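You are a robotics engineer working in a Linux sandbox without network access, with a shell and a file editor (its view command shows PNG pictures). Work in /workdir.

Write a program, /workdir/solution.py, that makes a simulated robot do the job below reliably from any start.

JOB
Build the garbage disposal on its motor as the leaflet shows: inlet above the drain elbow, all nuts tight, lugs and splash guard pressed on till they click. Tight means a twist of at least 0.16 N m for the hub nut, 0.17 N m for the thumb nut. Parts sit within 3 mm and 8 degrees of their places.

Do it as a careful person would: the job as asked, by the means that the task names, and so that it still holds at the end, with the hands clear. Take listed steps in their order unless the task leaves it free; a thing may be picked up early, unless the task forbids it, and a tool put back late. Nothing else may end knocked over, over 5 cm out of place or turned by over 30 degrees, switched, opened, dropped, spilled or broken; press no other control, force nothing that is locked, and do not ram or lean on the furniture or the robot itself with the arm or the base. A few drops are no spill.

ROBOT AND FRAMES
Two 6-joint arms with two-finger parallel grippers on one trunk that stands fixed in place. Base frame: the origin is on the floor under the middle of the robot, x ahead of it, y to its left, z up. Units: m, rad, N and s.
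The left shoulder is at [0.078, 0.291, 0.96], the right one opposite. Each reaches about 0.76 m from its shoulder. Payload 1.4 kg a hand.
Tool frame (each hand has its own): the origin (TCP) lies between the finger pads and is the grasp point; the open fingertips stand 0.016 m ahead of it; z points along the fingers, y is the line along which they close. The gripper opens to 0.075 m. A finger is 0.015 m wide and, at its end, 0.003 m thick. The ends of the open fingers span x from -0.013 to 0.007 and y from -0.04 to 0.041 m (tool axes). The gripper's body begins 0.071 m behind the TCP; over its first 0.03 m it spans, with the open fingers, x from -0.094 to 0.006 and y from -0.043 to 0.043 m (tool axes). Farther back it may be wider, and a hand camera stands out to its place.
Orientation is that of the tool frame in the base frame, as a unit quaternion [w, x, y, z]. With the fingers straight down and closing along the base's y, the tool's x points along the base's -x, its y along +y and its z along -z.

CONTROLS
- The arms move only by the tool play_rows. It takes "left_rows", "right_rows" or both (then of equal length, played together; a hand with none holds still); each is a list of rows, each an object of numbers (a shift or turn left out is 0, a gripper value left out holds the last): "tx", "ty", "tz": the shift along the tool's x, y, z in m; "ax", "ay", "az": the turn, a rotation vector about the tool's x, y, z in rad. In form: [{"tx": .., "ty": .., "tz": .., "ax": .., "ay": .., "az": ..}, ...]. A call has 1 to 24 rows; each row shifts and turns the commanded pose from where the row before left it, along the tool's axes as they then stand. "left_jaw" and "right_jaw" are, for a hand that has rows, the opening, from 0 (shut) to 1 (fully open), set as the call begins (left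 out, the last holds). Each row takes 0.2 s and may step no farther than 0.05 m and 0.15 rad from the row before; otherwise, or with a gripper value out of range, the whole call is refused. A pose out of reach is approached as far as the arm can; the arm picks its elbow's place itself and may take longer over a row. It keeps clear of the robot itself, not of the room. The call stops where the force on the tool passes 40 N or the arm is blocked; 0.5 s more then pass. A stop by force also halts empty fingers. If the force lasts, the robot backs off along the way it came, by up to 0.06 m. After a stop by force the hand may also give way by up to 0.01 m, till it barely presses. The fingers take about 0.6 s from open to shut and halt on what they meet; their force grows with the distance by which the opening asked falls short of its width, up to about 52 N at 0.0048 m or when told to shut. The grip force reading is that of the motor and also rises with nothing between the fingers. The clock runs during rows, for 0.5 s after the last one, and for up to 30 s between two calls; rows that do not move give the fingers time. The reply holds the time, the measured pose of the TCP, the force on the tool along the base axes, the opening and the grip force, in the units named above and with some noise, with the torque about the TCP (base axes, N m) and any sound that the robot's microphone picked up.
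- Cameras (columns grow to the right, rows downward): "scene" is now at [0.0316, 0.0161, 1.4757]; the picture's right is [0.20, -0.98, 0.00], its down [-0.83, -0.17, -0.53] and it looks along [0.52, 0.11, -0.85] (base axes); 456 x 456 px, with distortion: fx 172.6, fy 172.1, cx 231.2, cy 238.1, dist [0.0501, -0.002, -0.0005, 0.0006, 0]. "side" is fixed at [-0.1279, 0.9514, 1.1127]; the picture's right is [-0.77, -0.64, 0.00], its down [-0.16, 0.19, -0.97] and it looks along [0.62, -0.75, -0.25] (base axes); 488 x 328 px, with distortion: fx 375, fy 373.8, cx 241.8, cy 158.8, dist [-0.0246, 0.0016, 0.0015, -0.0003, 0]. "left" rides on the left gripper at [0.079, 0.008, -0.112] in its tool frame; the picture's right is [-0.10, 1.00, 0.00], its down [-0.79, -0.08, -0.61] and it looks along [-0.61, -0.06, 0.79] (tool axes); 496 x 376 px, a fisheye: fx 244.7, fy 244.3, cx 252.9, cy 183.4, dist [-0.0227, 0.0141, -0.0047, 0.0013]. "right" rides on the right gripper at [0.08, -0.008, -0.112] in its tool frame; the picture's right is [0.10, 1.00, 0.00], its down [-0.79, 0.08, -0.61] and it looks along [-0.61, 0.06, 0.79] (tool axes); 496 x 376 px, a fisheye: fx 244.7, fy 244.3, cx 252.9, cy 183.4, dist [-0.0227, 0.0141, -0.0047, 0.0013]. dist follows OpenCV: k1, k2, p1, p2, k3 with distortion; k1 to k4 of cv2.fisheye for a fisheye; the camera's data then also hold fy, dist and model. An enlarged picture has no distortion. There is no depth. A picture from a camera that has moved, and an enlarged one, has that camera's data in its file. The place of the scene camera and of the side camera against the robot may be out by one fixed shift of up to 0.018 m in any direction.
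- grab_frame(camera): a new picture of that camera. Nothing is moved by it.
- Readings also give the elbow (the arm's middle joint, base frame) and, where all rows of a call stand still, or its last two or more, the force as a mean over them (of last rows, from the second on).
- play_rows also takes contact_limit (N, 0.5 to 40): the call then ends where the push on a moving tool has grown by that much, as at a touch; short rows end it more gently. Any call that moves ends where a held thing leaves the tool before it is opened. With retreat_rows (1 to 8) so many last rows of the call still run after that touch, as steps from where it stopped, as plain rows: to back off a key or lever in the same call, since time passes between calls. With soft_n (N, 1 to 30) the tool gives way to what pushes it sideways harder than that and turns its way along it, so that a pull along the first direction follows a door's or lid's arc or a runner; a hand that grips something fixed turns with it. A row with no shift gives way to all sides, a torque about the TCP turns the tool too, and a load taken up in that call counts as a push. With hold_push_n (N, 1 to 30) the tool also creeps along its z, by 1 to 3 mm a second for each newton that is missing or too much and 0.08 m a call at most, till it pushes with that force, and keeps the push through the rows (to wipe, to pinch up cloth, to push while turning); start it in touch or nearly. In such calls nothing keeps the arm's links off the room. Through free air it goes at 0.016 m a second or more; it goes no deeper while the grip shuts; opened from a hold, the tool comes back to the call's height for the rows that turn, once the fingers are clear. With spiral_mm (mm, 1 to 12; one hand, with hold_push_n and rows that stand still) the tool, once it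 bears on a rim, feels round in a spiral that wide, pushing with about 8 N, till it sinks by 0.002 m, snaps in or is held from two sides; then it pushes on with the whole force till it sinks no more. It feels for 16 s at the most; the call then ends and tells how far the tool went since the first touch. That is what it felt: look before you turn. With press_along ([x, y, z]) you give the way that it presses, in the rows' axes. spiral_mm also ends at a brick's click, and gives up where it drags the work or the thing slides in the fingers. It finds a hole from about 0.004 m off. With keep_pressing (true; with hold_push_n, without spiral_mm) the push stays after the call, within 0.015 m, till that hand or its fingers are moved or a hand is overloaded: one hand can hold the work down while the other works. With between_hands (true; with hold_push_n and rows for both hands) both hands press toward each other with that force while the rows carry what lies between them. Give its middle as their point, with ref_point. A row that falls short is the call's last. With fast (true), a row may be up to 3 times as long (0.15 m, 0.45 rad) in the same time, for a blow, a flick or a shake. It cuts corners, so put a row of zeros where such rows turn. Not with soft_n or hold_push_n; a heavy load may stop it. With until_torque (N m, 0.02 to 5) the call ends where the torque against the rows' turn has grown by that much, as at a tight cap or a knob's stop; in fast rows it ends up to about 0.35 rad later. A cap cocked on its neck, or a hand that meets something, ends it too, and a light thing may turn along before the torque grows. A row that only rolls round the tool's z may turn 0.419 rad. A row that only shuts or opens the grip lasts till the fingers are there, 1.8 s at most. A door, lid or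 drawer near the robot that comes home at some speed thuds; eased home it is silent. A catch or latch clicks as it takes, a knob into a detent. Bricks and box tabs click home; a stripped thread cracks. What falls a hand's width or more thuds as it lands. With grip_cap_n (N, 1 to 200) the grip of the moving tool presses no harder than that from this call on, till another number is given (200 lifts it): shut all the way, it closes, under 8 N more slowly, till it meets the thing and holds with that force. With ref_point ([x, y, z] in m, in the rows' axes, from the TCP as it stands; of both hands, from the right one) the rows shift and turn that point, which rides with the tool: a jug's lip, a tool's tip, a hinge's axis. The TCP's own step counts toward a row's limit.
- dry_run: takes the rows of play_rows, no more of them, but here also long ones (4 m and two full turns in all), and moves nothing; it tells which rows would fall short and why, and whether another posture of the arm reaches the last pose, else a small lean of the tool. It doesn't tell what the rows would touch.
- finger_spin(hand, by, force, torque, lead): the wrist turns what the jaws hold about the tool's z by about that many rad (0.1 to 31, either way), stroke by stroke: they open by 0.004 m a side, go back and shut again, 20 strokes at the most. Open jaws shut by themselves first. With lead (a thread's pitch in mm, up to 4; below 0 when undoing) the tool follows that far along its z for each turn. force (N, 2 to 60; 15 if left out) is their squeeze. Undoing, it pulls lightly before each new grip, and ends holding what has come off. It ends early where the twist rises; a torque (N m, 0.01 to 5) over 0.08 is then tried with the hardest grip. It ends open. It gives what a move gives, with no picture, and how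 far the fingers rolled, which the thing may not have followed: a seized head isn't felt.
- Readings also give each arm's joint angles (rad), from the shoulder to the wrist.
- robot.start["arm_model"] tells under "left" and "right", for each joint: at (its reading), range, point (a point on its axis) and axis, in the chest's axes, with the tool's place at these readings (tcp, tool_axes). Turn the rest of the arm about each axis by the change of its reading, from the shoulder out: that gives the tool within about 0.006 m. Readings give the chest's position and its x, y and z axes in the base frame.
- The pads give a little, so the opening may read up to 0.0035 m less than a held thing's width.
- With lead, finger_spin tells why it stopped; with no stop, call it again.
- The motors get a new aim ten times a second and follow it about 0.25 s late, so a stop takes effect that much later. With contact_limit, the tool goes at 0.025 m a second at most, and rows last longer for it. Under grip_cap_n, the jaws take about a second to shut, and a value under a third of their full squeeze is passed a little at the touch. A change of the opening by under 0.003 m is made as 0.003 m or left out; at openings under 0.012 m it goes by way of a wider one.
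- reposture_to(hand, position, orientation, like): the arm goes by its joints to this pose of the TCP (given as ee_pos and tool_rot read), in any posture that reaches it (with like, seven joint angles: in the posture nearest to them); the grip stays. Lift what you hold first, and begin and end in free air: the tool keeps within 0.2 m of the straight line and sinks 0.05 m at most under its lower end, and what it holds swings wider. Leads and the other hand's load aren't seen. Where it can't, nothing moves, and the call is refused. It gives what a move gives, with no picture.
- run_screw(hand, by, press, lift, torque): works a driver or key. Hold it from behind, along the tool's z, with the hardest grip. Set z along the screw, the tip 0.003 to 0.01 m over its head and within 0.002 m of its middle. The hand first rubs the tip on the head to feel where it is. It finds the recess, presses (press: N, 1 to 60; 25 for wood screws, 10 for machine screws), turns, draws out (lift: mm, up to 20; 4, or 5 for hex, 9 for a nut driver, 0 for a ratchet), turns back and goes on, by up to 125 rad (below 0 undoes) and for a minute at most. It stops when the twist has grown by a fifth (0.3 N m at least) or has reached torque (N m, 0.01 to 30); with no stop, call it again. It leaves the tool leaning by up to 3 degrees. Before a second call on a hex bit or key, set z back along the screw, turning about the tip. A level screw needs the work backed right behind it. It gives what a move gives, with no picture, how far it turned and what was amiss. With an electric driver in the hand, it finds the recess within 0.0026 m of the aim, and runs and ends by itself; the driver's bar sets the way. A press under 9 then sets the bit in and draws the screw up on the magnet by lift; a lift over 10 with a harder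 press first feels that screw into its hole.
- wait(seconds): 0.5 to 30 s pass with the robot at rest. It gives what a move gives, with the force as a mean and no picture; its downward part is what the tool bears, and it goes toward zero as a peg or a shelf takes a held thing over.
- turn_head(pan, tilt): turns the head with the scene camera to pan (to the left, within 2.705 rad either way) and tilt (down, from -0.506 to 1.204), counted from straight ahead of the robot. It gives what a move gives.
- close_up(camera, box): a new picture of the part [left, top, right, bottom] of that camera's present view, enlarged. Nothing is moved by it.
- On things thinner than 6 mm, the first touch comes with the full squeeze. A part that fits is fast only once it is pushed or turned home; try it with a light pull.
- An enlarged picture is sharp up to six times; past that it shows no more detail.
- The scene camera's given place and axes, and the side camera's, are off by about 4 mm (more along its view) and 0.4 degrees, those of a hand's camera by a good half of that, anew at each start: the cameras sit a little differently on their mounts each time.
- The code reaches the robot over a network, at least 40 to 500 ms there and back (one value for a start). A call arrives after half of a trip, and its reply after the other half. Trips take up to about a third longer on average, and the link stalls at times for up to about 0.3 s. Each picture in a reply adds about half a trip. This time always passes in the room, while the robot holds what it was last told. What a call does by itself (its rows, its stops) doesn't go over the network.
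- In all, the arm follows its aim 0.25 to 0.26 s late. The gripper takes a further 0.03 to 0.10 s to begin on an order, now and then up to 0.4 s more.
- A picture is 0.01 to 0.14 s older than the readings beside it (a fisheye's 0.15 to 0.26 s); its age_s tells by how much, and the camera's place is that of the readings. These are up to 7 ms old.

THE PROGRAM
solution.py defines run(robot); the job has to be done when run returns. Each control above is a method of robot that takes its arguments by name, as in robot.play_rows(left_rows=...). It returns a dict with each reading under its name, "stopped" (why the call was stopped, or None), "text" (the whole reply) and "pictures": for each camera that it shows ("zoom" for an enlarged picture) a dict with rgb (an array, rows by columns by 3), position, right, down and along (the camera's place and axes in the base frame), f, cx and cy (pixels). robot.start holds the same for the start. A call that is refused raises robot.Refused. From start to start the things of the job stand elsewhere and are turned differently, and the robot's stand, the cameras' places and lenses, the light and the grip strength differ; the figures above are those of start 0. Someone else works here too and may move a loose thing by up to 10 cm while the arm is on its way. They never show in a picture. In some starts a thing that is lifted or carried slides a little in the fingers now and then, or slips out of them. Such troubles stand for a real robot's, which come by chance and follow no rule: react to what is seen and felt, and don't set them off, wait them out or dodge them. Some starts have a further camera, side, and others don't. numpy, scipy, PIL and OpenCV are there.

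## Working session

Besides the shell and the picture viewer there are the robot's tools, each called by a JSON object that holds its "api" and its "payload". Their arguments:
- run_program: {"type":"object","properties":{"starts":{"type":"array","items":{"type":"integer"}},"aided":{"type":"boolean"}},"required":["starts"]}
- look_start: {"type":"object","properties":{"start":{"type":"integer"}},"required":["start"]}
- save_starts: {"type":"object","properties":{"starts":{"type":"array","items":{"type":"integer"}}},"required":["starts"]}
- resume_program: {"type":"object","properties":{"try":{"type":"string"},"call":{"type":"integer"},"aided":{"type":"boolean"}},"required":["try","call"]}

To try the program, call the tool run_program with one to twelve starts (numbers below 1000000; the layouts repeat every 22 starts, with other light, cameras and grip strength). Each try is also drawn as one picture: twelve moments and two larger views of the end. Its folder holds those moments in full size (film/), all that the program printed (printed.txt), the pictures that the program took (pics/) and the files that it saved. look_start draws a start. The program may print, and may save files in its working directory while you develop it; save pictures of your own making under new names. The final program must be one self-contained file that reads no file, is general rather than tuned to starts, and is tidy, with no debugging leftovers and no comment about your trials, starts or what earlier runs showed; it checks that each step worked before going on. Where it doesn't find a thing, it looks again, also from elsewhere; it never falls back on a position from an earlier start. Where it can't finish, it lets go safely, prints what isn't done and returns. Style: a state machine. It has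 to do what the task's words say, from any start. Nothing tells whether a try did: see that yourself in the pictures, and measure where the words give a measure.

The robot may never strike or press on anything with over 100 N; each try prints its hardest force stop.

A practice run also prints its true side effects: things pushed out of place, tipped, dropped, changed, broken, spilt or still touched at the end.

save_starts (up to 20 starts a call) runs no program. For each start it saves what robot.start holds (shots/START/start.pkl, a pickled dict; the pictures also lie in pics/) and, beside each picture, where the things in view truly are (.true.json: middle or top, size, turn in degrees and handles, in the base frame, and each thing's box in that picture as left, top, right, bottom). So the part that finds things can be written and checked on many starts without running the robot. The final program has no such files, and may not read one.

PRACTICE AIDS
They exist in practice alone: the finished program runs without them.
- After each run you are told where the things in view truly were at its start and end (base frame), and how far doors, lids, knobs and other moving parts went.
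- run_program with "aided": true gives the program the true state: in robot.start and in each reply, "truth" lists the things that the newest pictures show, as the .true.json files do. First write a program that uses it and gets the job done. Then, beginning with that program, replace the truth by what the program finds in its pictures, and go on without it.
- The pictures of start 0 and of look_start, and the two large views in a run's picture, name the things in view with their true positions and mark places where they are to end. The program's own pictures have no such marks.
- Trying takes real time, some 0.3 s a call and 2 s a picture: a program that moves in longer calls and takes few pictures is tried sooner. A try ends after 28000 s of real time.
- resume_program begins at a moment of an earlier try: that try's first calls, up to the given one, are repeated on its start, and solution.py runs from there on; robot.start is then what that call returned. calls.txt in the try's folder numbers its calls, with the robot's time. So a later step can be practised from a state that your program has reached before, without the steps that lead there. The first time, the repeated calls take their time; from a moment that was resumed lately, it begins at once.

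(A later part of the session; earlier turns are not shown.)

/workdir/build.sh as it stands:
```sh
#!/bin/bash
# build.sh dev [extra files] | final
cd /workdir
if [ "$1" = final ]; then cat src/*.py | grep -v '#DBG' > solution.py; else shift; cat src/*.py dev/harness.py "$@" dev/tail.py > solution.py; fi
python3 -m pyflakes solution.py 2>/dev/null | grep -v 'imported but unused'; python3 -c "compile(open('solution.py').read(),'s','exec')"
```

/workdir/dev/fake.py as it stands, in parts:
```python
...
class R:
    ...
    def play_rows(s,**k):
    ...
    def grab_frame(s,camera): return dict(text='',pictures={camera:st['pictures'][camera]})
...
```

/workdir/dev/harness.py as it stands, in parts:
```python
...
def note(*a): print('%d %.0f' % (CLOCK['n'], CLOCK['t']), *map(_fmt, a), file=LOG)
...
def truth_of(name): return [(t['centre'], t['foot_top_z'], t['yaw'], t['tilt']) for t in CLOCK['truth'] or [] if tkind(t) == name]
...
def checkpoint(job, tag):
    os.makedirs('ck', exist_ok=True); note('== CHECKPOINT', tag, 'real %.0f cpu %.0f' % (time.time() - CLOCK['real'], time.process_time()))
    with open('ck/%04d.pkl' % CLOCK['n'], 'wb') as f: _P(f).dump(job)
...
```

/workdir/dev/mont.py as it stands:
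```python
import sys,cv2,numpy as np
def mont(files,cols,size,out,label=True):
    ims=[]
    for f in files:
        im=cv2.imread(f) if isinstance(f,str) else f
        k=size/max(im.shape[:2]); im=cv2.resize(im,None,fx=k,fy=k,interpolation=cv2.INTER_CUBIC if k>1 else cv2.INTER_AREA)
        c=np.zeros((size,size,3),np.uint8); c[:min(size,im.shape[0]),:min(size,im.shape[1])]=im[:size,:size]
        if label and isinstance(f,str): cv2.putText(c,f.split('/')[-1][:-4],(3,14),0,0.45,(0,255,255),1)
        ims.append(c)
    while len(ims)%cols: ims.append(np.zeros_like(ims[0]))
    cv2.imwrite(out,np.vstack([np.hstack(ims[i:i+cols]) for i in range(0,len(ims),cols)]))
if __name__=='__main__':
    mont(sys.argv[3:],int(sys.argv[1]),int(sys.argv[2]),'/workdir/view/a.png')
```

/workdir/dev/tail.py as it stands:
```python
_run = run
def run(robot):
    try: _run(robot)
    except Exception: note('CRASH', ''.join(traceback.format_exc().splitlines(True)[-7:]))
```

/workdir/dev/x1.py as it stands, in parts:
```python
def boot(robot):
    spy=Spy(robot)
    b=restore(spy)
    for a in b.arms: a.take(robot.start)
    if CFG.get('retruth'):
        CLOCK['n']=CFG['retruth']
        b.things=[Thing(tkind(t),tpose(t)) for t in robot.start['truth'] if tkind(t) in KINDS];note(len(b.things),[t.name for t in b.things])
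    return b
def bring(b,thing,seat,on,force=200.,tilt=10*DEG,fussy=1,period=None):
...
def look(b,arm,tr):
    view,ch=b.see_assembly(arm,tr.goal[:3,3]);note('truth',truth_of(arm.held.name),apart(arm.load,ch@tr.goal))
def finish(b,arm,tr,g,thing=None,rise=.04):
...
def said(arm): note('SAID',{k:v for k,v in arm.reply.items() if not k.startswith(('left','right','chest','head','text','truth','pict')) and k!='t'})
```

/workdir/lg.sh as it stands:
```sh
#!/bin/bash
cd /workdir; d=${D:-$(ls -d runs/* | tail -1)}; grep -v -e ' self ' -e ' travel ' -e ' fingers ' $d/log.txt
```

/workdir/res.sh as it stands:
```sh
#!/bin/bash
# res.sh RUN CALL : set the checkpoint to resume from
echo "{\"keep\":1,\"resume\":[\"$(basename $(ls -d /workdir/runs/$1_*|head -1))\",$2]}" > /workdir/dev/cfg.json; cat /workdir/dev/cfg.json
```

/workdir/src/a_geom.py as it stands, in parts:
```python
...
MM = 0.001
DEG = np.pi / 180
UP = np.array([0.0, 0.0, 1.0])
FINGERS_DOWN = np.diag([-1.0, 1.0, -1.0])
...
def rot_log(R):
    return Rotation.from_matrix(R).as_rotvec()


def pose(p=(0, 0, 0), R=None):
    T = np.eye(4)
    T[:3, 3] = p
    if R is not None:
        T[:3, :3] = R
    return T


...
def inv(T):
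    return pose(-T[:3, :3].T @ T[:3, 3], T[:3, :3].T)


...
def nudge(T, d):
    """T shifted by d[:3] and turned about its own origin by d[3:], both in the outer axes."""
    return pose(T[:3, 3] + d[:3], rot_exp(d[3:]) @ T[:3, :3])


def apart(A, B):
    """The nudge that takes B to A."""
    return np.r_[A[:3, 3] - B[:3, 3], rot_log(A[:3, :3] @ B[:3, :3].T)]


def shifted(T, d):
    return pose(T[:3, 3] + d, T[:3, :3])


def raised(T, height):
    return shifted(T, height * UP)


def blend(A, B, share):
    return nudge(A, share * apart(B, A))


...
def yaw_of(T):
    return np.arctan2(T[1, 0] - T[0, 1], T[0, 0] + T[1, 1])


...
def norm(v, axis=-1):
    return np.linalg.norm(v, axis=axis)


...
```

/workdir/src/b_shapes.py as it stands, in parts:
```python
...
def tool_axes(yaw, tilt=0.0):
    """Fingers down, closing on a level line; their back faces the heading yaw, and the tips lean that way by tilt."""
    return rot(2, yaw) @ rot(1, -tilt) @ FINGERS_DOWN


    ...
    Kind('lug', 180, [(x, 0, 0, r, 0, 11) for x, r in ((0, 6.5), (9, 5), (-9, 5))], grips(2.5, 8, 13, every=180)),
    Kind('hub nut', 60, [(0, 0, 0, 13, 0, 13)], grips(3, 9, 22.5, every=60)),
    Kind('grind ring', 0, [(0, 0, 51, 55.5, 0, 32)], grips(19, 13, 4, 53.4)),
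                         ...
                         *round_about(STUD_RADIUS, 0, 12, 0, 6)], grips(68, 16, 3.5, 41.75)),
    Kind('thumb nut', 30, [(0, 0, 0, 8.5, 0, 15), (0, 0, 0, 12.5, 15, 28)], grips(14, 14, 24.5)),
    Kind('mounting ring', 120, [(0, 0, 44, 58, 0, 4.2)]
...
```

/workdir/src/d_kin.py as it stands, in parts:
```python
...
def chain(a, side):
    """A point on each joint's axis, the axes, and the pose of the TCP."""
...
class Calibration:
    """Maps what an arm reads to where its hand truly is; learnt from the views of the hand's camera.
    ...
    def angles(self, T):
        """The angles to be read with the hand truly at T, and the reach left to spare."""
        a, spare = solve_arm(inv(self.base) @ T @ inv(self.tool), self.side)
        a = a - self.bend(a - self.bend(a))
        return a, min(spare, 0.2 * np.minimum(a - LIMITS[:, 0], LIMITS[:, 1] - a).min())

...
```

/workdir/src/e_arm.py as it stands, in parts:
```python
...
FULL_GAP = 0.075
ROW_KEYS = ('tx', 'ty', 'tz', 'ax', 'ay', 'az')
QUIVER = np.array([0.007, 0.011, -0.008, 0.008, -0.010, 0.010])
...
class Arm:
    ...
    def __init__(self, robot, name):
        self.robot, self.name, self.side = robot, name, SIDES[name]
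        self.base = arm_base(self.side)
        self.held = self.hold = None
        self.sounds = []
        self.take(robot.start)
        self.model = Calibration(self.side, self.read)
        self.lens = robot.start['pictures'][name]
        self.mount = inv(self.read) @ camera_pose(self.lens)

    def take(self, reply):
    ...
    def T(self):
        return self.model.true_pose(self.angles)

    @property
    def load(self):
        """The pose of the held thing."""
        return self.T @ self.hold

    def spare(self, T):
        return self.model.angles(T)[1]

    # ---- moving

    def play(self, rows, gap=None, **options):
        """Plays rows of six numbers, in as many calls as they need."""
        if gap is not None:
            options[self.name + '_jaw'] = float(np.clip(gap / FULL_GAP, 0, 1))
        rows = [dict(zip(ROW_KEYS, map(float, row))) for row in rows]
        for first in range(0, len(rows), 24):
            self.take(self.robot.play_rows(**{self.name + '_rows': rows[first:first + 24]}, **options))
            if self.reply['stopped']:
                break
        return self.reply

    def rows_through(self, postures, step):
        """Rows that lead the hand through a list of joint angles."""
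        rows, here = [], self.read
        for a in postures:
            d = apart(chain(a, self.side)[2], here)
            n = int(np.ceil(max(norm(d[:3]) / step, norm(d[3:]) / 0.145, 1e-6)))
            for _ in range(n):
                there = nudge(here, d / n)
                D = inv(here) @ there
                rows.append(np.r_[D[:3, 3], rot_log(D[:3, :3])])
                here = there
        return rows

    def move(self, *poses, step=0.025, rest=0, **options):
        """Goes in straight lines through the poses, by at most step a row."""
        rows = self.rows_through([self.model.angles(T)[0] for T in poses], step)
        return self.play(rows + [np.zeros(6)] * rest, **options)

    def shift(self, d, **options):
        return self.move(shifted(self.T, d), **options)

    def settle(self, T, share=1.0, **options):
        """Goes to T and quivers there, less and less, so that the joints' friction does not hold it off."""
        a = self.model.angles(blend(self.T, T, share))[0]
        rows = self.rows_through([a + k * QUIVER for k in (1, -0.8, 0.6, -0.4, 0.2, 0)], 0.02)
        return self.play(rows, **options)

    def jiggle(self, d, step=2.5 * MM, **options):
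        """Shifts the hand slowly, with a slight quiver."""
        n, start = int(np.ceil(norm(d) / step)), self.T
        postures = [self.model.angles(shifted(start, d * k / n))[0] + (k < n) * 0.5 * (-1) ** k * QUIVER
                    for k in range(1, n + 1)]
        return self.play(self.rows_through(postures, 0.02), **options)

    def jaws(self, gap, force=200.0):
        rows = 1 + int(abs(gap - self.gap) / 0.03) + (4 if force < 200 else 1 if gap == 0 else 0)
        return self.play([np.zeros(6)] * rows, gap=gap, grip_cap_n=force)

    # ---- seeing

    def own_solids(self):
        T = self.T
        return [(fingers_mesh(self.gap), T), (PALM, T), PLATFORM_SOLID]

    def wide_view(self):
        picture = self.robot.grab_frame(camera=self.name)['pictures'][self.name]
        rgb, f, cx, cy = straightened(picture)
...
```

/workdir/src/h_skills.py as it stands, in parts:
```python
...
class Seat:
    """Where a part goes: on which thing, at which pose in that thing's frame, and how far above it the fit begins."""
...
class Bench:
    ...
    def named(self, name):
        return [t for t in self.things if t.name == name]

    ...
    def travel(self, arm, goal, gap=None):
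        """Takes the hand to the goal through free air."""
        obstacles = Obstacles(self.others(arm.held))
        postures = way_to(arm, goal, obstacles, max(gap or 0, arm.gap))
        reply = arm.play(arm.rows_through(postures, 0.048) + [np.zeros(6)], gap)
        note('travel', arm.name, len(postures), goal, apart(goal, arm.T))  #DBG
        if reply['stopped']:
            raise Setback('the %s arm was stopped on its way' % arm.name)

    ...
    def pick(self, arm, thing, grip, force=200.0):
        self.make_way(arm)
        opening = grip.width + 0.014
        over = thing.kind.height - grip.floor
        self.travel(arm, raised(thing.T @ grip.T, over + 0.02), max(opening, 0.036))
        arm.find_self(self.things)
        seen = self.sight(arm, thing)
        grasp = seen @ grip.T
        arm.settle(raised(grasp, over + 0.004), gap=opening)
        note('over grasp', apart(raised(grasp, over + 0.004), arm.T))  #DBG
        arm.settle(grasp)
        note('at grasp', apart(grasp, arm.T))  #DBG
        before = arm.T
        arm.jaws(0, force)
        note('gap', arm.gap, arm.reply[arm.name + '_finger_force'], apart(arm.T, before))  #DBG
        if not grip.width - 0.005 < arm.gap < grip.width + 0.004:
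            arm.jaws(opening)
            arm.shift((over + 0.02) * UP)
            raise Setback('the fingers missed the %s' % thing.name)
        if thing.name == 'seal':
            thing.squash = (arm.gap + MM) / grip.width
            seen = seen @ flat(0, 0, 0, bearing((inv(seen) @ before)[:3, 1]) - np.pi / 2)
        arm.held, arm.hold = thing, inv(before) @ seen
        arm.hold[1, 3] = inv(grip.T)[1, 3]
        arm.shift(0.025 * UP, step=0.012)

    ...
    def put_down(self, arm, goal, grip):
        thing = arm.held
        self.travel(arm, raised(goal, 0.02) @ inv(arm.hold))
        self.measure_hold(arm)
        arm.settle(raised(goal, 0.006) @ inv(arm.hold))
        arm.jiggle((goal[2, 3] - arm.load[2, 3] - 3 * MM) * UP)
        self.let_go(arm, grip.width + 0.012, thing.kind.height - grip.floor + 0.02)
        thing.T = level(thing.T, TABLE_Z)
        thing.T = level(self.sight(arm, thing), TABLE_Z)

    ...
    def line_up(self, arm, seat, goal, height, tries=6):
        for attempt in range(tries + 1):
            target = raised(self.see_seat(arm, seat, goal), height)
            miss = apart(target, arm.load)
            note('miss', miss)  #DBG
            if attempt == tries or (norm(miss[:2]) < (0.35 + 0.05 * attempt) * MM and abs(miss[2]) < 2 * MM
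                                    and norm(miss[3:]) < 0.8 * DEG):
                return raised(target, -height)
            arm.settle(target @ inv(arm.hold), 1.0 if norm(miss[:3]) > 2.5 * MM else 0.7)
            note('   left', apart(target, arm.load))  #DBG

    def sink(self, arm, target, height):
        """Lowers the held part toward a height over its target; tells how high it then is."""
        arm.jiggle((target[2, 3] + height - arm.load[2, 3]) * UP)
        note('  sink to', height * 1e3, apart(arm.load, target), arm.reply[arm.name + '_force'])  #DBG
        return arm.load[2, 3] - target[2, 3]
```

View /workdir/view/a.png

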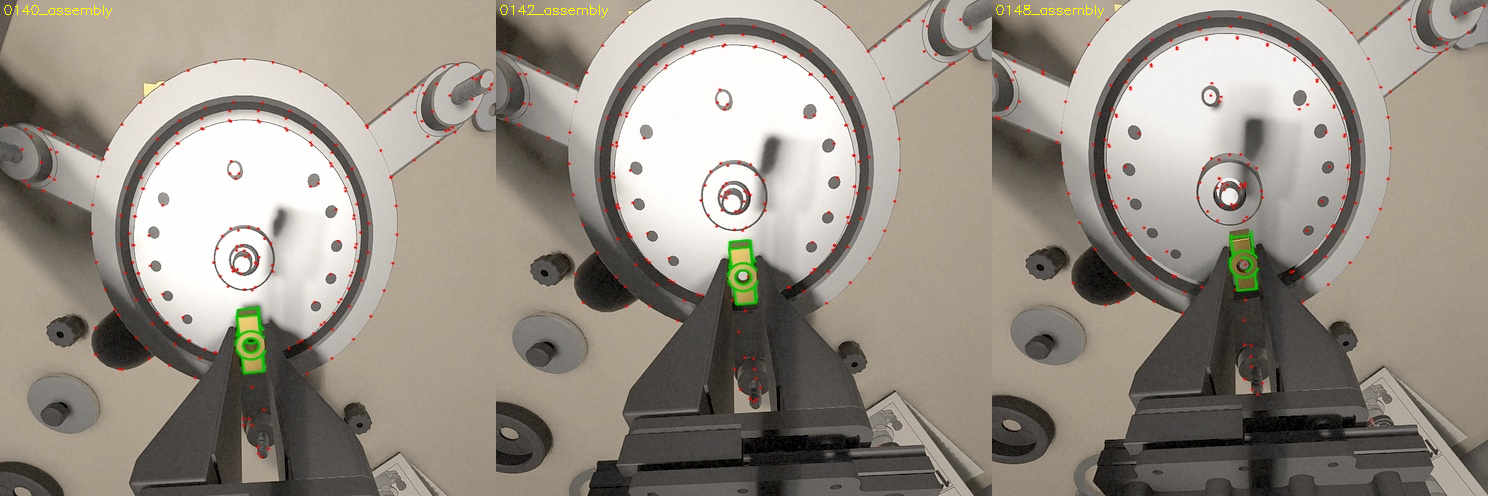

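```bash
cd /workdir && sed -i 's/grips(3, 9, 22.5, every=60)/grips(3, 5.5, 22.5, every=60)/; s/grips(14, 14, 24.5)/grips(14, 5.5, 24.5)/' src/b_shapes.py && sed -i "s/if 'sound' in reply.get.*#DBG/if reply.get('heard'): note('HEARD', reply['heard'])  #DBG/" src/e_arm.py && cat > dev/x3.py <<'E'
def spin(b,arm,thing,**k):
    T0=arm.T
    r=arm.take(b.robot.finger_spin(hand=arm.name,**k));b.robot.grab_frame(camera='scene')
    note('SPIN',k,apart(arm.T,T0),'q6 %.2f gap %.4f'%(arm.angles[5],arm.gap),truth_of(thing.name));note('   ',r['text'].split('left_ee_pos')[0][:400],'...',r['text'].split('head pan')[-1][:500]);said(arm)
def run(robot):
    b=boot(robot);m=b.motor;arm,tr,g,seat=b.cur
    for i in range(2):
        arm.play([np.zeros(6)]*2);note('still',apart(arm.load,g),arm.reply['left_force'])
    for i in range(5):
        if arm.reply['left_force'][2]<5: break
        arm.shift(.008*UP);note('up',apart(arm.load,g),arm.reply['left_force'])
    look(b,arm,tr)
    finish(b,arm,tr,g);note(truth_of('turntable'),truth_of('seal'))
    nut=b.named('hub nut')[0]
    arm,tr,g=bring(b,nut,Seat('hub nut','motor',(0,0,153),9),m,tilt=0,fussy=50)
    b.sink(arm,g,-.001);look(b,arm,tr);checkpoint(b,'set')
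    spin(b,arm,nut,by=3.14,lead=1.25,torque=.25)
    spin(b,arm,nut,by=6.28,lead=1.25,torque=.25)
    checkpoint(b,'spun')
E
./res.sh 020 148; ./build.sh dev dev/x1.py dev/x3.py
```

```text
{"keep":1,"resume":["020_start14",148]}
```

{"api": "resume_program", "payload": {"try": "020_start14", "call": 148, "aided": true}}

```text
start 14: the program ran to its end; ended at 374 s after 35 calls; force stops 0; side effects: gd table is still touched; gd lug1 is still touched; picture: runs/021_start14/film.png
truly, at the start (base frame, m): disposal motor middle [0.452, 0.276, 0.823], turned -88.0 degrees; shaft seal middle [0.239, 0.343, 0.745], turned -27.0 degrees; turntable middle [0.455, 0.076, 0.748], turned -97.0 degrees; grind ring middle [0.312, 0.535, 0.756], turned -94.0 degrees; chamber gasket middle [0.349, 0.762, 0.744], turned -73.0 degrees; disposal hopper middle [0.553, 0.527, 0.782], turned 163.0 degrees; mounting ring middle [0.507, -0.136, 0.748], turned 95.0 degrees; disposal stopper middle [0.337, 0.05, 0.755], turned 94.0 degrees; swivel lug middle [0.288, 0.332, 0.745], turned -147.0 degrees; swivel lug middle [0.3, 0.211, 0.745], turned 30.0 degrees; hub nut middle [0.238, 0.024, 0.746], turned -63.0 degrees; thumb nut middle [0.318, 0.255, 0.754], turned -156.0 degrees; thumb nut middle [0.579, 0.229, 0.754], turned 178.0 degrees; thumb nut middle [0.309, 0.136, 0.754], turned -74.0 degrees; splash guard middle [0.35, -0.105, 0.75], turned -84.0 degrees
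truly, at the end (base frame, m): disposal motor middle [0.385, 0.287, 0.823], turned -106.0 degrees; turntable middle [0.388, 0.298, 0.884], turned -42.0 degrees; grind ring middle [0.312, 0.535, 0.756], turned -94.0 degrees; chamber gasket middle [0.349, 0.762, 0.744], turned -73.0 degrees; disposal hopper middle [0.553, 0.527, 0.782], turned 163.0 degrees; mounting ring middle [0.507, -0.136, 0.748], turned 95.0 degrees; disposal stopper middle [0.337, 0.05, 0.755], turned 94.0 degrees; swivel lug middle [0.288, 0.332, 0.745], turned -147.0 degrees; swivel lug middle [0.413, 0.276, 0.886], turned 137.0 degrees; hub nut middle [0.388, 0.298, 0.906], turned -68.0 degrees; thumb nut middle [0.318, 0.255, 0.754], turned -156.0 degrees; thumb nut middle [0.579, 0.229, 0.754], turned 178.0 degrees; thumb nut middle [0.309, 0.136, 0.754], turned -74.0 degrees; splash guard middle [0.35, -0.105, 0.75], turned -84.0 degrees; disposal leaflet middle [0.734, 0.005, 0.873], turned -95.0 degrees
```

```bash
cd /workdir && ./lg.sh | grep -v -e assembly -e '   left' | cut -c1-600
```

```text
149 204 still [1.3 1.4 -7.4 | 0.8 -2.8 -1.1] [5.1, -4.4, 24.0]
150 205 still [1.4 1.4 -7.5 | 0.8 -2.8 -1.1] [5.2, -4.8, 24.1]
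151 206 up [3.0 1.3 -5.9 | 0.8 -3.1 -1.0] [4.6, -3.7, 21.0]
152 207 up [2.9 1.2 -5.5 | 0.8 -3.1 -1.0] [7.2, -3.2, 16.4]
153 208 up [3.1 1.4 -5.4 | 0.7 -3.1 -1.0] [-3.4, -1.3, 11.8]
154 208 up [3.1 1.7 -4.5 | 0.5 -2.7 -0.8] [2.2, -2.5, 10.5]
155 209 up [2.4 1.8 -4.1 | 0.3 -2.3 -0.6] [-6.5, 0.2, 5.1]
156 209 truth [([0.288, 0.332, 0.745], [0.74, 0.751], -147.0, 0), ([0.412, 0.276, 0.883], [0.876, 0.89], 137.0, 6)] [2.2 1.1 -3.7 | 0.2 -2.3 -0.8]
159 213 RESULT lug 0.858 [2.3 0.4 -3.9 | 1.0 -3.2 3.7] [([0.288, 0.332, 0.745], [0.74, 0.751], -147.0, 0), ([0.412, 0.276, 0.886], [0.88, 0.891], 136.0, 0)]
159 213 == CHECKPOINT done lug real 125 cpu 1
159 213 [([0.388, 0.298, 0.884], [0.876, 0.892], -43.0, 0)] []
159 213 plan hub nut left 0 2.96 [-16.9 449.8 -16.6 | -22.4 1.7 2.7]
162 217 sight hub nut 0.807 748 [-0.7 -0.3 0.8 | -0.8 -0.2 -29.9]
163 221 over grasp [2.2 -1.0 3.1 | -0.4 -0.2 0.1]
164 223 at grasp [-0.0 1.3 -1.2 | 0.4 0.1 0.0]
165 225 gap 0.0248 53.1 [-0.2 0.2 -0.1 | 0.1 -0.1 0.0]
168 231 hold hub nut 0.893 715 [0.4 -0.0 -0.6 | 0.4 0.0 -0.2]
169 231 miss [-0.6 3.7 -15.2 | 0.9 0.0 0.0]
171 234 miss [-0.3 -0.1 2.2 | 0.3 0.0 0.0]
173 237 miss [-0.6 -1.4 0.6 | -0.1 -0.1 -0.0]
175 239 miss [-0.5 0.0 0.4 | 0.0 0.1 0.0]
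177 242 miss [-0.4 -0.1 0.3 | -0.2 0.1 -0.0]
177 242 == CHECKPOINT lined hub nut real 183 cpu 4
177 242 truth [([0.388, 0.298, 0.911], [0.904, 0.918], 29.0, 0)] [([0.385, 0.287, 0.823], [0.74, 0.905], -106.0, 0)]
178 244   sink to -1 [0.4 0.6 7.2 | -0.1 -0.3 -0.0] [-2.5, 0.2, 2.6]
179 244 truth [([0.388, 0.298, 0.906], [0.899, 0.912], 29.0, 0)] [0.4 0.0 7.5 | 0.0 -0.5 0.1]
179 244 == CHECKPOINT set real 190 cpu 4
181 310 SPIN {'by': 3.14, 'lead': 1.25, 'torque': 0.25} [-4.6 -4.7 -11.0 | 0.5 2.2 -126.9] q6 -2.04 gap 0.0749 [([0.388, 0.298, 0.906], [0.899, 0.912], -70.0, 0)]
181 310     t: 310.5
 ... , tilt: [0.394, 1.08]
fingers rolled: 1.798
strokes: 5
181 310 SAID {'stopped': None, 'fingers rolled': 1.798, 'strokes': 5}
182 374 STOPPED the grip shut on nothing
183 374 SPIN {'by': 6.28, 'lead': 1.25, 'torque': 0.25} [12.1 -12.7 -3.8 | 0.4 0.3 -2.0] q6 -2.04 gap 0.0581 [([0.388, 0.298, 0.906], [0.899, 0.912], -68.0, 0)]
183 374     t: 373.7
 ... , tilt: [0.394, 1.08]
fingers rolled: 0.017
strokes: 1
stopped: the grip shut on nothing
183 374 SAID {'stopped': 'the grip shut on nothing', 'fingers rolled': 0.017, 'strokes': 1}
183 374 == CHECKPOINT spun real 433 cpu 4
```

```bash
cd /workdir && python3 - <<'E'
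p='src/e_arm.py';s=open(p).read()
a=s.index('    # ---- moving');b=s.index('    # ---- seeing')
s=s[:a]+'''    # ---- moving

    def follow(self, postures, step=0.025, gap=None, before=0, after=0, learn=0.0, **options):
        """Leads the hand through a list of joint angles, with still rows before and after. In free air, the share
        learn of what it then falls short by is added to all later commands."""
        turn = 0.44 if options.get('fast') else 0.145
        aims = [self.aim] * before
        for a in postures:
            start = aims[-1] if aims else self.aim
            d = apart(nudge(chain(a, self.side)[2], self.lead), start)
            n = int(np.ceil(max(norm(d[:3]) / step, norm(d[3:]) / turn, 1e-6)))
            aims += [nudge(start, d * k / n) for k in range(1, n + 1)]
        aims += aims[-1:] * after
        if gap is not None:
            options[self.name + '_jaw'] = float(np.clip(gap / FULL_GAP, 0, 1))
        for first in range(0, len(aims), 24):
            rows = []
            for aim in aims[first:first + 24]:
                D, self.aim = inv(self.aim) @ aim, aim
                rows.append(dict(zip(ROW_KEYS, map(float, np.r_[D[:3, 3], rot_log(D[:3, :3])]))))
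            self.take(self.robot.play_rows(**{self.name + '_rows': rows}, **options))
            if self.reply['stopped']:
                self.aim = nudge(self.read, self.lead)
                return False
        if learn:
            self.lead = self.lead + learn * apart(chain(postures[-1], self.side)[2], self.read)
        return True

    def move(self, *poses, **options):
        """Goes in straight lines through the poses."""
        return self.follow([self.model.angles(T)[0] for T in poses], **options)

    def shift(self, d, **options):
        return self.move(shifted(self.T, d), **options)

    def settle(self, T, learn=0.6, **options):
        """Goes to T and quivers there, less and less, so that the joints' friction does not hold it off."""
        a = self.model.angles(T)[0]
        return self.follow([a + k * QUIVER for k in (1, -0.8, 0.6, -0.4, 0.2, 0)], 0.02, learn=learn, **options)

    def jiggle(self, start, end, step=2.5 * MM, **options):
        """Goes slowly from one pose to another, with a slight quiver."""
        n = 1 + int(norm(end[:3, 3] - start[:3, 3]) / step)
        return self.follow([self.model.angles(blend(start, end, k / n))[0] + (k < n) * 0.5 * (-1) ** k * QUIVER
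                            for k in range(1, n + 1)], **options)

    def jaws(self, gap, force=200.0):
        rows = 1 + int(abs(gap - self.gap) / 0.03) + (4 if force < 200 else 1 if gap == 0 else 0)
        return self.follow([], gap=gap, before=rows, grip_cap_n=force)

'''+s[b:]
s=s.replace("        self.model = Calibration(self.side, self.read)\n","        self.aim, self.lead = self.read, np.zeros(6)\n        self.model = Calibration(self.side, self.read)\n")
open(p,'w').write(s)
p='src/h_skills.py';s=open(p).read()
s=s.replace("reply = arm.play(arm.rows_through(postures, 0.048) + [np.zeros(6)], gap)","done = arm.follow(postures, 0.048, gap, after=1, learn=0.5)").replace("        if reply['stopped']:\n","        if not done:\n")
s=s.replace("arm.jiggle((goal[2, 3] - arm.load[2, 3] - 3 * MM) * UP)","arm.jiggle(raised(goal, 0.006) @ inv(arm.hold), raised(goal, -0.004) @ inv(arm.hold))")
s=s.replace("arm.settle(target @ inv(arm.hold), 1.0 if norm(miss[:3]) > 2.5 * MM else 0.7)","arm.settle(target @ inv(arm.hold), 0.9 if attempt == 0 else 0.5)")
s=s.replace("arm.jiggle((target[2, 3] + height - arm.load[2, 3]) * UP)","arm.jiggle(raised(target, arm.load[2, 3] - target[2, 3]) @ inv(arm.hold), raised(target, height) @ inv(arm.hold))")
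s=s.replace("arm.settle(raised(grasp, over + 0.004), gap=opening)","arm.settle(raised(grasp, over + 0.004), 0.9, gap=opening)")
s=s.replace("        arm.settle(grasp)\n","        arm.settle(grasp, 0)\n")
open(p,'w').write(s)
p='dev/x1.py';s=open(p).read()
s=s.replace("    for a in b.arms: a.take(robot.start)\n","    for a in b.arms:\n        a.take(robot.start)\n        if not hasattr(a,'aim'): a.aim,a.lead=a.read,np.zeros(6)\n")
open(p,'w').write(s)
E
cat > dev/x3.py <<'E'
def run(robot):
    b=boot(robot);m=b.motor;arm,tr,g,seat=b.cur;nut=arm.held
    h=b.sink(arm,g,.001)
    axis=g[:3,3].copy();z=arm.T[2,3];yaw0=yaw_of(arm.T@FINGERS_DOWN4)
    def at(yaw,dz=0): return pose((axis[0],axis[1],z+dz),tool_axes(yaw))
    q6=arm.angles[5];lo=yaw0-q6-1.65;hi=yaw0-q6+1.65
    def rep(tag,T):
        b.robot.grab_frame(camera='scene');note(tag,apart(arm.T,T),'q6 %.2f gap %.1f'%(arm.angles[5],arm.gap*1e3),arm.reply['left_force'],arm.reply['left_ft_torque'],arm.reply['left_finger_force'],truth_of(nut.name)[0][1:])
    arm.move(*[at(y,-.004) for y in np.linspace(yaw0,lo,13)[1:]],grip_cap_n=12);rep('first',at(lo))
    for k in range(7):
        fast=k>=2;n=12 if fast else 23
        arm.move(*[at(y) for y in np.linspace(lo,hi,n)],gap=.036,before=1,fast=fast,step=.05);rep('back',at(hi))
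        arm.move(*[at(y,-.004*(i>0)) for i,y in enumerate(np.linspace(hi,lo,n))],gap=0,before=3,grip_cap_n=12,fast=fast,step=.05);rep('turn',at(lo))
    b.scr=(axis,z,lo,hi);checkpoint(b,'spun')
FINGERS_DOWN4=pose(R=FINGERS_DOWN)
E
./res.sh 021 177; ./build.sh dev dev/x1.py dev/x3.py
```

```text
{"keep":1,"resume":["021_start14",177]}
```

{"api": "resume_program", "payload": {"try": "021_start14", "call": 177, "aided": true}}

```text
start 14: the program ran to its end; ended at 340 s after 35 calls; force stops 0; side effects: gd hub nut is still touched; picture: runs/022_start14/film.png
truly, at the start (base frame, m): disposal motor middle [0.452, 0.276, 0.823], turned -88.0 degrees; shaft seal middle [0.239, 0.343, 0.745], turned -27.0 degrees; turntable middle [0.455, 0.076, 0.748], turned -97.0 degrees; grind ring middle [0.312, 0.535, 0.756], turned -94.0 degrees; chamber gasket middle [0.349, 0.762, 0.744], turned -73.0 degrees; disposal hopper middle [0.553, 0.527, 0.782], turned 163.0 degrees; mounting ring middle [0.507, -0.136, 0.748], turned 95.0 degrees; disposal stopper middle [0.337, 0.05, 0.755], turned 94.0 degrees; swivel lug middle [0.288, 0.332, 0.745], turned -147.0 degrees; swivel lug middle [0.3, 0.211, 0.745], turned 30.0 degrees; hub nut middle [0.238, 0.024, 0.746], turned -63.0 degrees; thumb nut middle [0.318, 0.255, 0.754], turned -156.0 degrees; thumb nut middle [0.579, 0.229, 0.754], turned 178.0 degrees; thumb nut middle [0.309, 0.136, 0.754], turned -74.0 degrees; splash guard middle [0.35, -0.105, 0.75], turned -84.0 degrees
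truly, at the end (base frame, m): disposal motor middle [0.385, 0.287, 0.823], turned -106.0 degrees; turntable middle [0.388, 0.298, 0.884], turned -43.0 degrees; grind ring middle [0.312, 0.535, 0.756], turned -94.0 degrees; chamber gasket middle [0.349, 0.762, 0.744], turned -73.0 degrees; disposal hopper middle [0.553, 0.527, 0.782], turned 163.0 degrees; mounting ring middle [0.507, -0.136, 0.748], turned 95.0 degrees; disposal stopper middle [0.337, 0.05, 0.755], turned 94.0 degrees; swivel lug middle [0.288, 0.332, 0.745], turned -147.0 degrees; swivel lug middle [0.412, 0.276, 0.886], turned 136.0 degrees; hub nut middle [0.388, 0.298, 0.901], turned 83.0 degrees; thumb nut middle [0.318, 0.255, 0.754], turned -156.0 degrees; thumb nut middle [0.579, 0.229, 0.754], turned 178.0 degrees; thumb nut middle [0.309, 0.136, 0.754], turned -74.0 degrees; splash guard middle [0.35, -0.105, 0.75], turned -84.0 degrees
```

```bash
cd /workdir && ./lg.sh | grep -v -e assembly -e '   left' | cut -c1-300
```

```text
178 244   sink to 1 [0.8 0.4 7.2 | -0.1 -0.2 -0.0] [1.7, -0.7, 4.3]
180 247 first [0.8 -2.4 -0.2 | -0.6 -0.1 0.1] q6 -1.52 gap 25.1 [6.6, -1.2, 3.8] [-0.07, 0.01, 0.13] 13.7 ([0.899, 0.912], -67.0, 0)
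183 258 back [-1.5 -0.5 -0.2 | -0.1 0.7 -0.3] q6 1.51 gap 36.3 [-4.8, -0.9, -1.9] [0.03, -0.1, -0.08] 0 ([0.899, 0.912], -67.0, 0)
186 270 turn [0.5 -1.0 -1.4 | -0.2 -0.2 0.4] q6 -1.51 gap 24.8 [-2.5, 1.3, 0.4] [-0.05, 0.07, 0.05] 13.7 ([0.898, 0.911], 103.0, 0)
189 282 back [-0.9 -0.8 -0.2 | -0.2 0.6 -0.1] q6 1.51 gap 36.0 [3.8, 1.5, 0.1] [0.02, 0.05, -0.06] 0 ([0.898, 0.911], 103.0, 0)
192 294 turn [0.9 0.0 -0.7 | -0.0 -0.0 0.4] q6 -1.52 gap 22.1 [-1.0, 0.3, -0.1] [-0.03, -0.15, 0.12] 13.7 ([0.898, 0.911], -98.0, 0)
194 298 back [-1.2 -1.9 0.7 | -0.1 0.4 -0.5] q6 1.51 gap 36.0 [5.5, -0.8, 0.6] [-0.04, 0.02, -0.05] 0 ([0.898, 0.911], -98.0, 0)
196 303 turn [0.9 0.9 0.0 | 0.4 -0.3 0.1] q6 -1.52 gap 22.1 [-5.6, 2.3, -0.4] [-0.13, 0.06, -0.12] 14.8 ([0.897, 0.91], 82.0, 0)
198 307 back [-0.6 -1.6 0.4 | -0.2 0.5 0.0] q6 1.52 gap 36.3 [-4.8, -1.5, -1.1] [0.06, -0.06, -0.1] 0.1 ([0.897, 0.91], 82.0, 0)
200 312 turn [1.4 0.2 -0.2 | 0.1 -0.2 0.4] q6 -1.52 gap 22.1 [5.3, -0.2, 2.7] [-0.05, 0.01, 0.13] 14.6 ([0.896, 0.909], -98.0, 0)
202 316 back [-0.3 -1.9 0.9 | 0.0 0.2 -0.2] q6 1.52 gap 36.3 [9.5, 0.5, 1.6] [0.02, 0.11, -0.1] 0.1 ([0.896, 0.909], -98.0, 0)
204 321 turn [1.2 1.2 -0.4 | -0.0 -0.4 0.3] q6 -1.52 gap 22.4 [8.4, -2.2, 2.6] [0.08, 0.14, 0.11] 9.6 ([0.896, 0.909], 82.0, 0)
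206 325 back [-1.0 -2.1 1.0 | -0.1 0.2 -0.1] q6 1.52 gap 36.3 [8.4, -0.2, 1.6] [0.01, 0.1, -0.08] 0 ([0.896, 0.909], 82.0, 0)
208 330 turn [1.2 0.0 0.7 | -0.0 -0.2 0.4] q6 -1.52 gap 22.1 [8.5, -1.5, 2.8] [-0.03, 0.16, 0.14] 13 ([0.895, 0.908], -98.0, 0)
210 334 back [-0.7 -2.2 1.1 | -0.1 0.4 -0.3] q6 1.51 gap 36.0 [6.4, 0.3, 1.2] [-0.05, 0.02, -0.13] 0 ([0.895, 0.908], -98.0, 0)
212 339 turn [1.2 1.0 0.2 | 0.2 -0.1 0.4] q6 -1.52 gap 21.8 [-4.8, 2.3, 0.7] [0.05, -0.21, 0.09] 13.6 ([0.895, 0.908], 83.0, 0)
212 339 == CHECKPOINT spun real 311 cpu 1
```

```bash
cd /workdir && python3 dev/mont.py 3 496 runs/021_start14/ov/0162_sighthubnut.jpg runs/021_start14/ov/0168_holdhubnut.jpg runs/021_start14/ov/0179_assembly.jpg; grep -o '"name": "hub nut"[^}]*' shots/14/pics/000_scene.true.json | head -2; python3 -c "
import json
for s in (14,3):
  for t in json.load(open(f'/workdir/shots/{s}/pics/000_scene.true.json'))['things']:
    if t['name']=='hub nut': print(t)"
```

```text
"name": "hub nut", "centre": [0.238, 0.024, 0.746], "size": [0.026, 0.023, 0.013], "yaw": -63.0, "tilt": 0, "foot_top_z": [0.74, 0.753], "box": [258, 282, 265, 290]
{'name': 'hub nut', 'centre': [0.238, 0.024, 0.746], 'size': [0.026, 0.023, 0.013], 'yaw': -63.0, 'tilt': 0, 'foot_top_z': [0.74, 0.753], 'box': [258, 282, 265, 290]}
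{'name': 'hub nut', 'centre': [0.407, 0.182, 0.746], 'size': [0.026, 0.023, 0.013], 'yaw': 146.0, 'tilt': 0, 'foot_top_z': [0.74, 0.753], 'box': [188, 288, 195, 295]}
```

View /workdir/view/a.png

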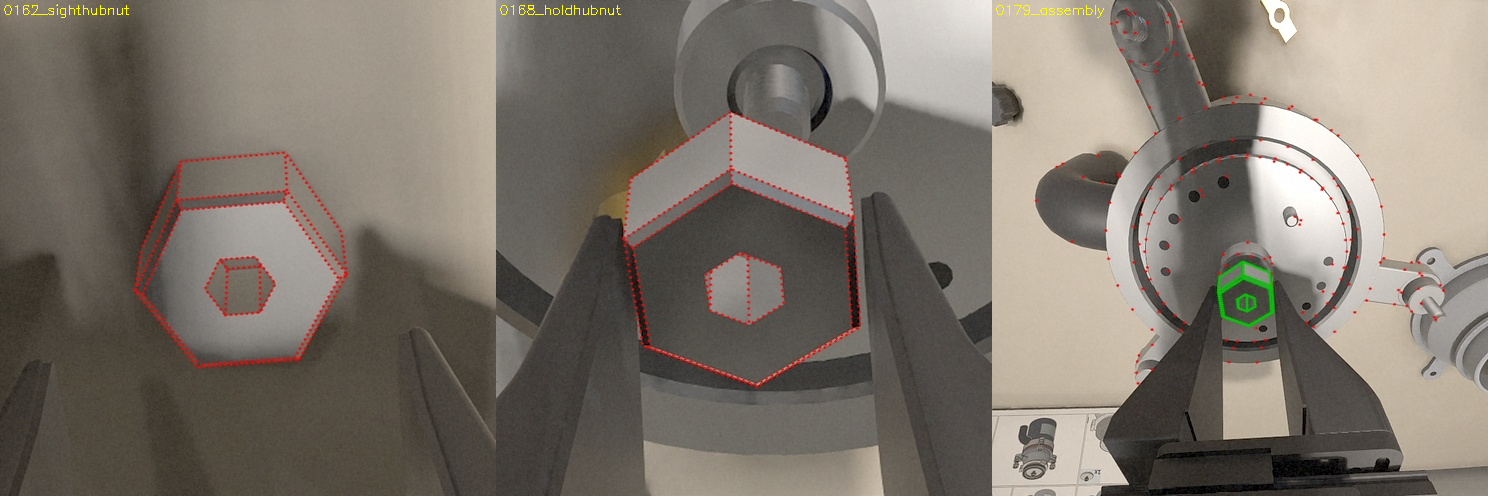

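```bash
cd /workdir && cat > dev/x3.py <<'E'
def run(robot):
    b=boot(robot);m=b.motor;arm,tr,g,seat=b.cur;nut=arm.held;axis,z,lo,hi=b.scr
    z-=.003
    def at(yaw,dz=0): return pose((axis[0],axis[1],z+dz),tool_axes(yaw))
    def rep(tag,T):
        b.robot.grab_frame(camera='scene');note(tag,apart(arm.T,T),'q6 %.2f gap %.1f'%(arm.angles[5],arm.gap*1e3),arm.reply['left_force'],arm.reply['left_ft_torque'],arm.reply['left_finger_force'],truth_of(nut.name)[0][1:],truth_of('turntable')[0][1:])
    for k in range(6):
        n=12
        arm.move(*[at(y) for y in np.linspace(lo,hi,n)],gap=.036,before=1,fast=True,step=.05);rep('back',at(hi))
        arm.move(*[at(y,-.002*(i>0)) for i,y in enumerate(np.linspace(hi,lo,n))],gap=0,before=3,grip_cap_n=12,fast=True,step=.05,until_torque=.25);rep('turn',at(lo))
        checkpoint(b,'spun')
        if arm.reply['stopped']: break
E
./res.sh 022 212; ./build.sh dev dev/x1.py dev/x3.py
```

```text
{"keep":1,"resume":["022_start14",212]}
```

{"api": "resume_program", "payload": {"try": "022_start14", "call": 212, "aided": true}}

```text
start 14: the program ran to its end; ended at 386 s after 20 calls; force stops 0; side effects: gd hub nut is still touched; picture: runs/023_start14/film.png
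truly, at the start (base frame, m): disposal motor middle [0.452, 0.276, 0.823], turned -88.0 degrees; shaft seal middle [0.239, 0.343, 0.745], turned -27.0 degrees; turntable middle [0.455, 0.076, 0.748], turned -97.0 degrees; grind ring middle [0.312, 0.535, 0.756], turned -94.0 degrees; chamber gasket middle [0.349, 0.762, 0.744], turned -73.0 degrees; disposal hopper middle [0.553, 0.527, 0.782], turned 163.0 degrees; mounting ring middle [0.507, -0.136, 0.748], turned 95.0 degrees; disposal stopper middle [0.337, 0.05, 0.755], turned 94.0 degrees; swivel lug middle [0.288, 0.332, 0.745], turned -147.0 degrees; swivel lug middle [0.3, 0.211, 0.745], turned 30.0 degrees; hub nut middle [0.238, 0.024, 0.746], turned -63.0 degrees; thumb nut middle [0.318, 0.255, 0.754], turned -156.0 degrees; thumb nut middle [0.579, 0.229, 0.754], turned 178.0 degrees; thumb nut middle [0.309, 0.136, 0.754], turned -74.0 degrees; splash guard middle [0.35, -0.105, 0.75], turned -84.0 degrees
truly, at the end (base frame, m): disposal motor middle [0.385, 0.287, 0.823], turned -106.0 degrees; turntable middle [0.388, 0.298, 0.884], turned -44.0 degrees; grind ring middle [0.312, 0.535, 0.756], turned -94.0 degrees; chamber gasket middle [0.349, 0.762, 0.744], turned -73.0 degrees; disposal hopper middle [0.553, 0.527, 0.782], turned 163.0 degrees; mounting ring middle [0.507, -0.136, 0.748], turned 95.0 degrees; disposal stopper middle [0.337, 0.05, 0.755], turned 94.0 degrees; swivel lug middle [0.288, 0.332, 0.745], turned -147.0 degrees; swivel lug middle [0.412, 0.276, 0.886], turned 136.0 degrees; hub nut middle [0.388, 0.298, 0.898], turned 15.0 degrees; thumb nut middle [0.318, 0.255, 0.754], turned -156.0 degrees; thumb nut middle [0.579, 0.229, 0.754], turned 178.0 degrees;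 thumb nut middle [0.309, 0.136, 0.754], turned -74.0 degrees; splash guard middle [0.35, -0.105, 0.75], turned -84.0 degrees
```

```bash
cd /workdir && ./lg.sh | grep -v -e assembly -e '   left' | cut -c1-300
```

```text
214 343 back [0.1 -2.1 1.1 | -0.0 0.7 -0.3] q6 1.52 gap 36.0 [0.2, -0.7, -1.0] [-0.02, -0.04, -0.1] 0.1 ([0.895, 0.908], 83.0, 0) ([0.876, 0.892], -43.0, 0)
216 349 turn [1.3 1.1 0.6 | 0.1 -0.2 0.4] q6 -1.52 gap 22.1 [4.9, -0.5, 1.7] [-0.03, 0.01, 0.11] 14.9 ([0.894, 0.907], -97.0, 0) ([0.876, 0.892], -43.0, 0)
216 349 == CHECKPOINT spun real 242 cpu 1
218 353 back [-0.9 -2.2 0.1 | -0.2 0.3 -0.2] q6 1.51 gap 36.0 [0.6, 0.4, -0.1] [-0.05, 0.01, -0.09] 0.1 ([0.894, 0.907], -97.0, 0) ([0.876, 0.892], -43.0, 0)
220 358 turn [1.4 0.6 -0.5 | 0.1 -0.0 0.4] q6 -1.52 gap 22.4 [5.8, 0.3, 3.1] [-0.14, 0.07, 0.05] 8.9 ([0.893, 0.906], 83.0, 0) ([0.876, 0.892], -43.0, 0)
220 358 == CHECKPOINT spun real 269 cpu 1
222 362 back [-0.7 -2.0 0.6 | -0.1 0.3 -0.3] q6 1.51 gap 36.3 [7.8, 0.4, 0.2] [0.04, 0.0, -0.15] 0 ([0.893, 0.906], 83.0, 0) ([0.876, 0.892], -43.0, 0)
224 368 turn [1.3 0.3 -0.6 | -0.2 -0.0 0.4] q6 -1.52 gap 22.1 [5.0, 0.3, 1.6] [0.01, -0.07, 0.08] 14.3 ([0.893, 0.906], -98.0, 0) ([0.876, 0.892], -43.0, 0)
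224 368 == CHECKPOINT spun real 297 cpu 1
226 371 back [-0.0 -2.1 0.7 | -0.1 0.2 -0.6] q6 1.51 gap 36.3 [10.1, 1.9, 0.5] [-0.04, 0.09, -0.12] 0 ([0.893, 0.906], -98.0, 0) ([0.876, 0.892], -43.0, 0)
228 377 turn [1.3 0.5 0.2 | 0.2 0.0 0.7] q6 -1.51 gap 22.1 [5.4, -0.4, 2.3] [-0.13, -0.1, 0.09] 14.2 ([0.892, 0.905], 83.0, 0) ([0.876, 0.892], -43.0, 0)
228 377 == CHECKPOINT spun real 319 cpu 1
230 381 back [-0.6 -2.8 1.0 | -0.2 0.4 -0.5] q6 1.51 gap 36.0 [7.9, 2.0, 0.4] [-0.1, 0.1, -0.11] 0 ([0.892, 0.905], 82.0, 0) ([0.876, 0.892], -43.0, 0)
231 386 STOPPED stopped in row 10 (left hand): the torque grew by the amount asked; the commanded pose is now the measured one
232 386 turn [-4.7 -1.2 1.2 | 0.7 0.9 105.7] q6 0.18 gap 23.1 [-0.6, 0.9, 2.4] [-0.03, 0.09, -0.03] 5.9 ([0.892, 0.905], 15.0, 0) ([0.876, 0.892], -44.0, 0)
232 386 == CHECKPOINT spun real 342 cpu 1
```

```bash
cd /workdir && cat > dev/x3.py <<'E'
def run(robot):
    b=boot(robot);m=b.motor;arm,tr,g,seat=b.cur;nut=arm.held;axis,z,lo,hi=b.scr
    z-=.003
    def at(yaw,dz=0): return pose((axis[0],axis[1],z+dz),tool_axes(yaw))
    def rep(tag,T):
        b.robot.grab_frame(camera='scene');note(tag,apart(arm.T,T),'q6 %.2f gap %.1f'%(arm.angles[5],arm.gap*1e3),arm.reply['left_force'],arm.reply['left_ft_torque'],arm.reply['left_finger_force'],truth_of(nut.name)[0][1:],truth_of('turntable')[0][2],truth_of('motor')[0][2])
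    y=yaw_of(arm.T@pose(R=FINGERS_DOWN))
    arm.jaws(0);rep('shut',at(y))
    for k in range(26):
        y-=(1 if k<6 else 3)*DEG
        arm.move(at(y),after=1);rep('tw %d'%k,at(y))
        if arm.reply.get('heard') or abs(arm.reply['left_ft_torque'][2])>1.6: break
E
./res.sh 023 232; ./build.sh dev dev/x1.py dev/x3.py
```

```text
{"keep":1,"resume":["023_start14",232]}
```

{"api": "resume_program", "payload": {"try": "023_start14", "call": 232, "aided": true}}

```text
start 14: the program ran to its end; ended at 426 s after 54 calls; force stops 0; side effects: gd hub nut is still touched; picture: runs/024_start14/film.png
truly, at the start (base frame, m): disposal motor middle [0.452, 0.276, 0.823], turned -88.0 degrees; shaft seal middle [0.239, 0.343, 0.745], turned -27.0 degrees; turntable middle [0.455, 0.076, 0.748], turned -97.0 degrees; grind ring middle [0.312, 0.535, 0.756], turned -94.0 degrees; chamber gasket middle [0.349, 0.762, 0.744], turned -73.0 degrees; disposal hopper middle [0.553, 0.527, 0.782], turned 163.0 degrees; mounting ring middle [0.507, -0.136, 0.748], turned 95.0 degrees; disposal stopper middle [0.337, 0.05, 0.755], turned 94.0 degrees; swivel lug middle [0.288, 0.332, 0.745], turned -147.0 degrees; swivel lug middle [0.3, 0.211, 0.745], turned 30.0 degrees; hub nut middle [0.238, 0.024, 0.746], turned -63.0 degrees; thumb nut middle [0.318, 0.255, 0.754], turned -156.0 degrees; thumb nut middle [0.579, 0.229, 0.754], turned 178.0 degrees; thumb nut middle [0.309, 0.136, 0.754], turned -74.0 degrees; splash guard middle [0.35, -0.105, 0.75], turned -84.0 degrees
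truly, at the end (base frame, m): disposal motor middle [0.385, 0.287, 0.823], turned -106.0 degrees; turntable middle [0.388, 0.298, 0.884], turned -49.0 degrees; grind ring middle [0.312, 0.535, 0.756], turned -94.0 degrees; chamber gasket middle [0.349, 0.762, 0.744], turned -73.0 degrees; disposal hopper middle [0.553, 0.527, 0.782], turned 163.0 degrees; mounting ring middle [0.507, -0.136, 0.748], turned 95.0 degrees; disposal stopper middle [0.337, 0.05, 0.755], turned 94.0 degrees; swivel lug middle [0.288, 0.332, 0.745], turned -147.0 degrees; swivel lug middle [0.409, 0.274, 0.886], turned 130.0 degrees; hub nut middle [0.388, 0.298, 0.898], turned 0.0 degrees; thumb nut middle [0.318, 0.255, 0.754], turned -156.0 degrees; thumb nut middle [0.579, 0.229, 0.754], turned 178.0 degrees; thumb nut middle [0.309, 0.136, 0.754], turned -74.0 degrees; splash guard middle [0.35, -0.105, 0.75], turned -84.0 degrees
```

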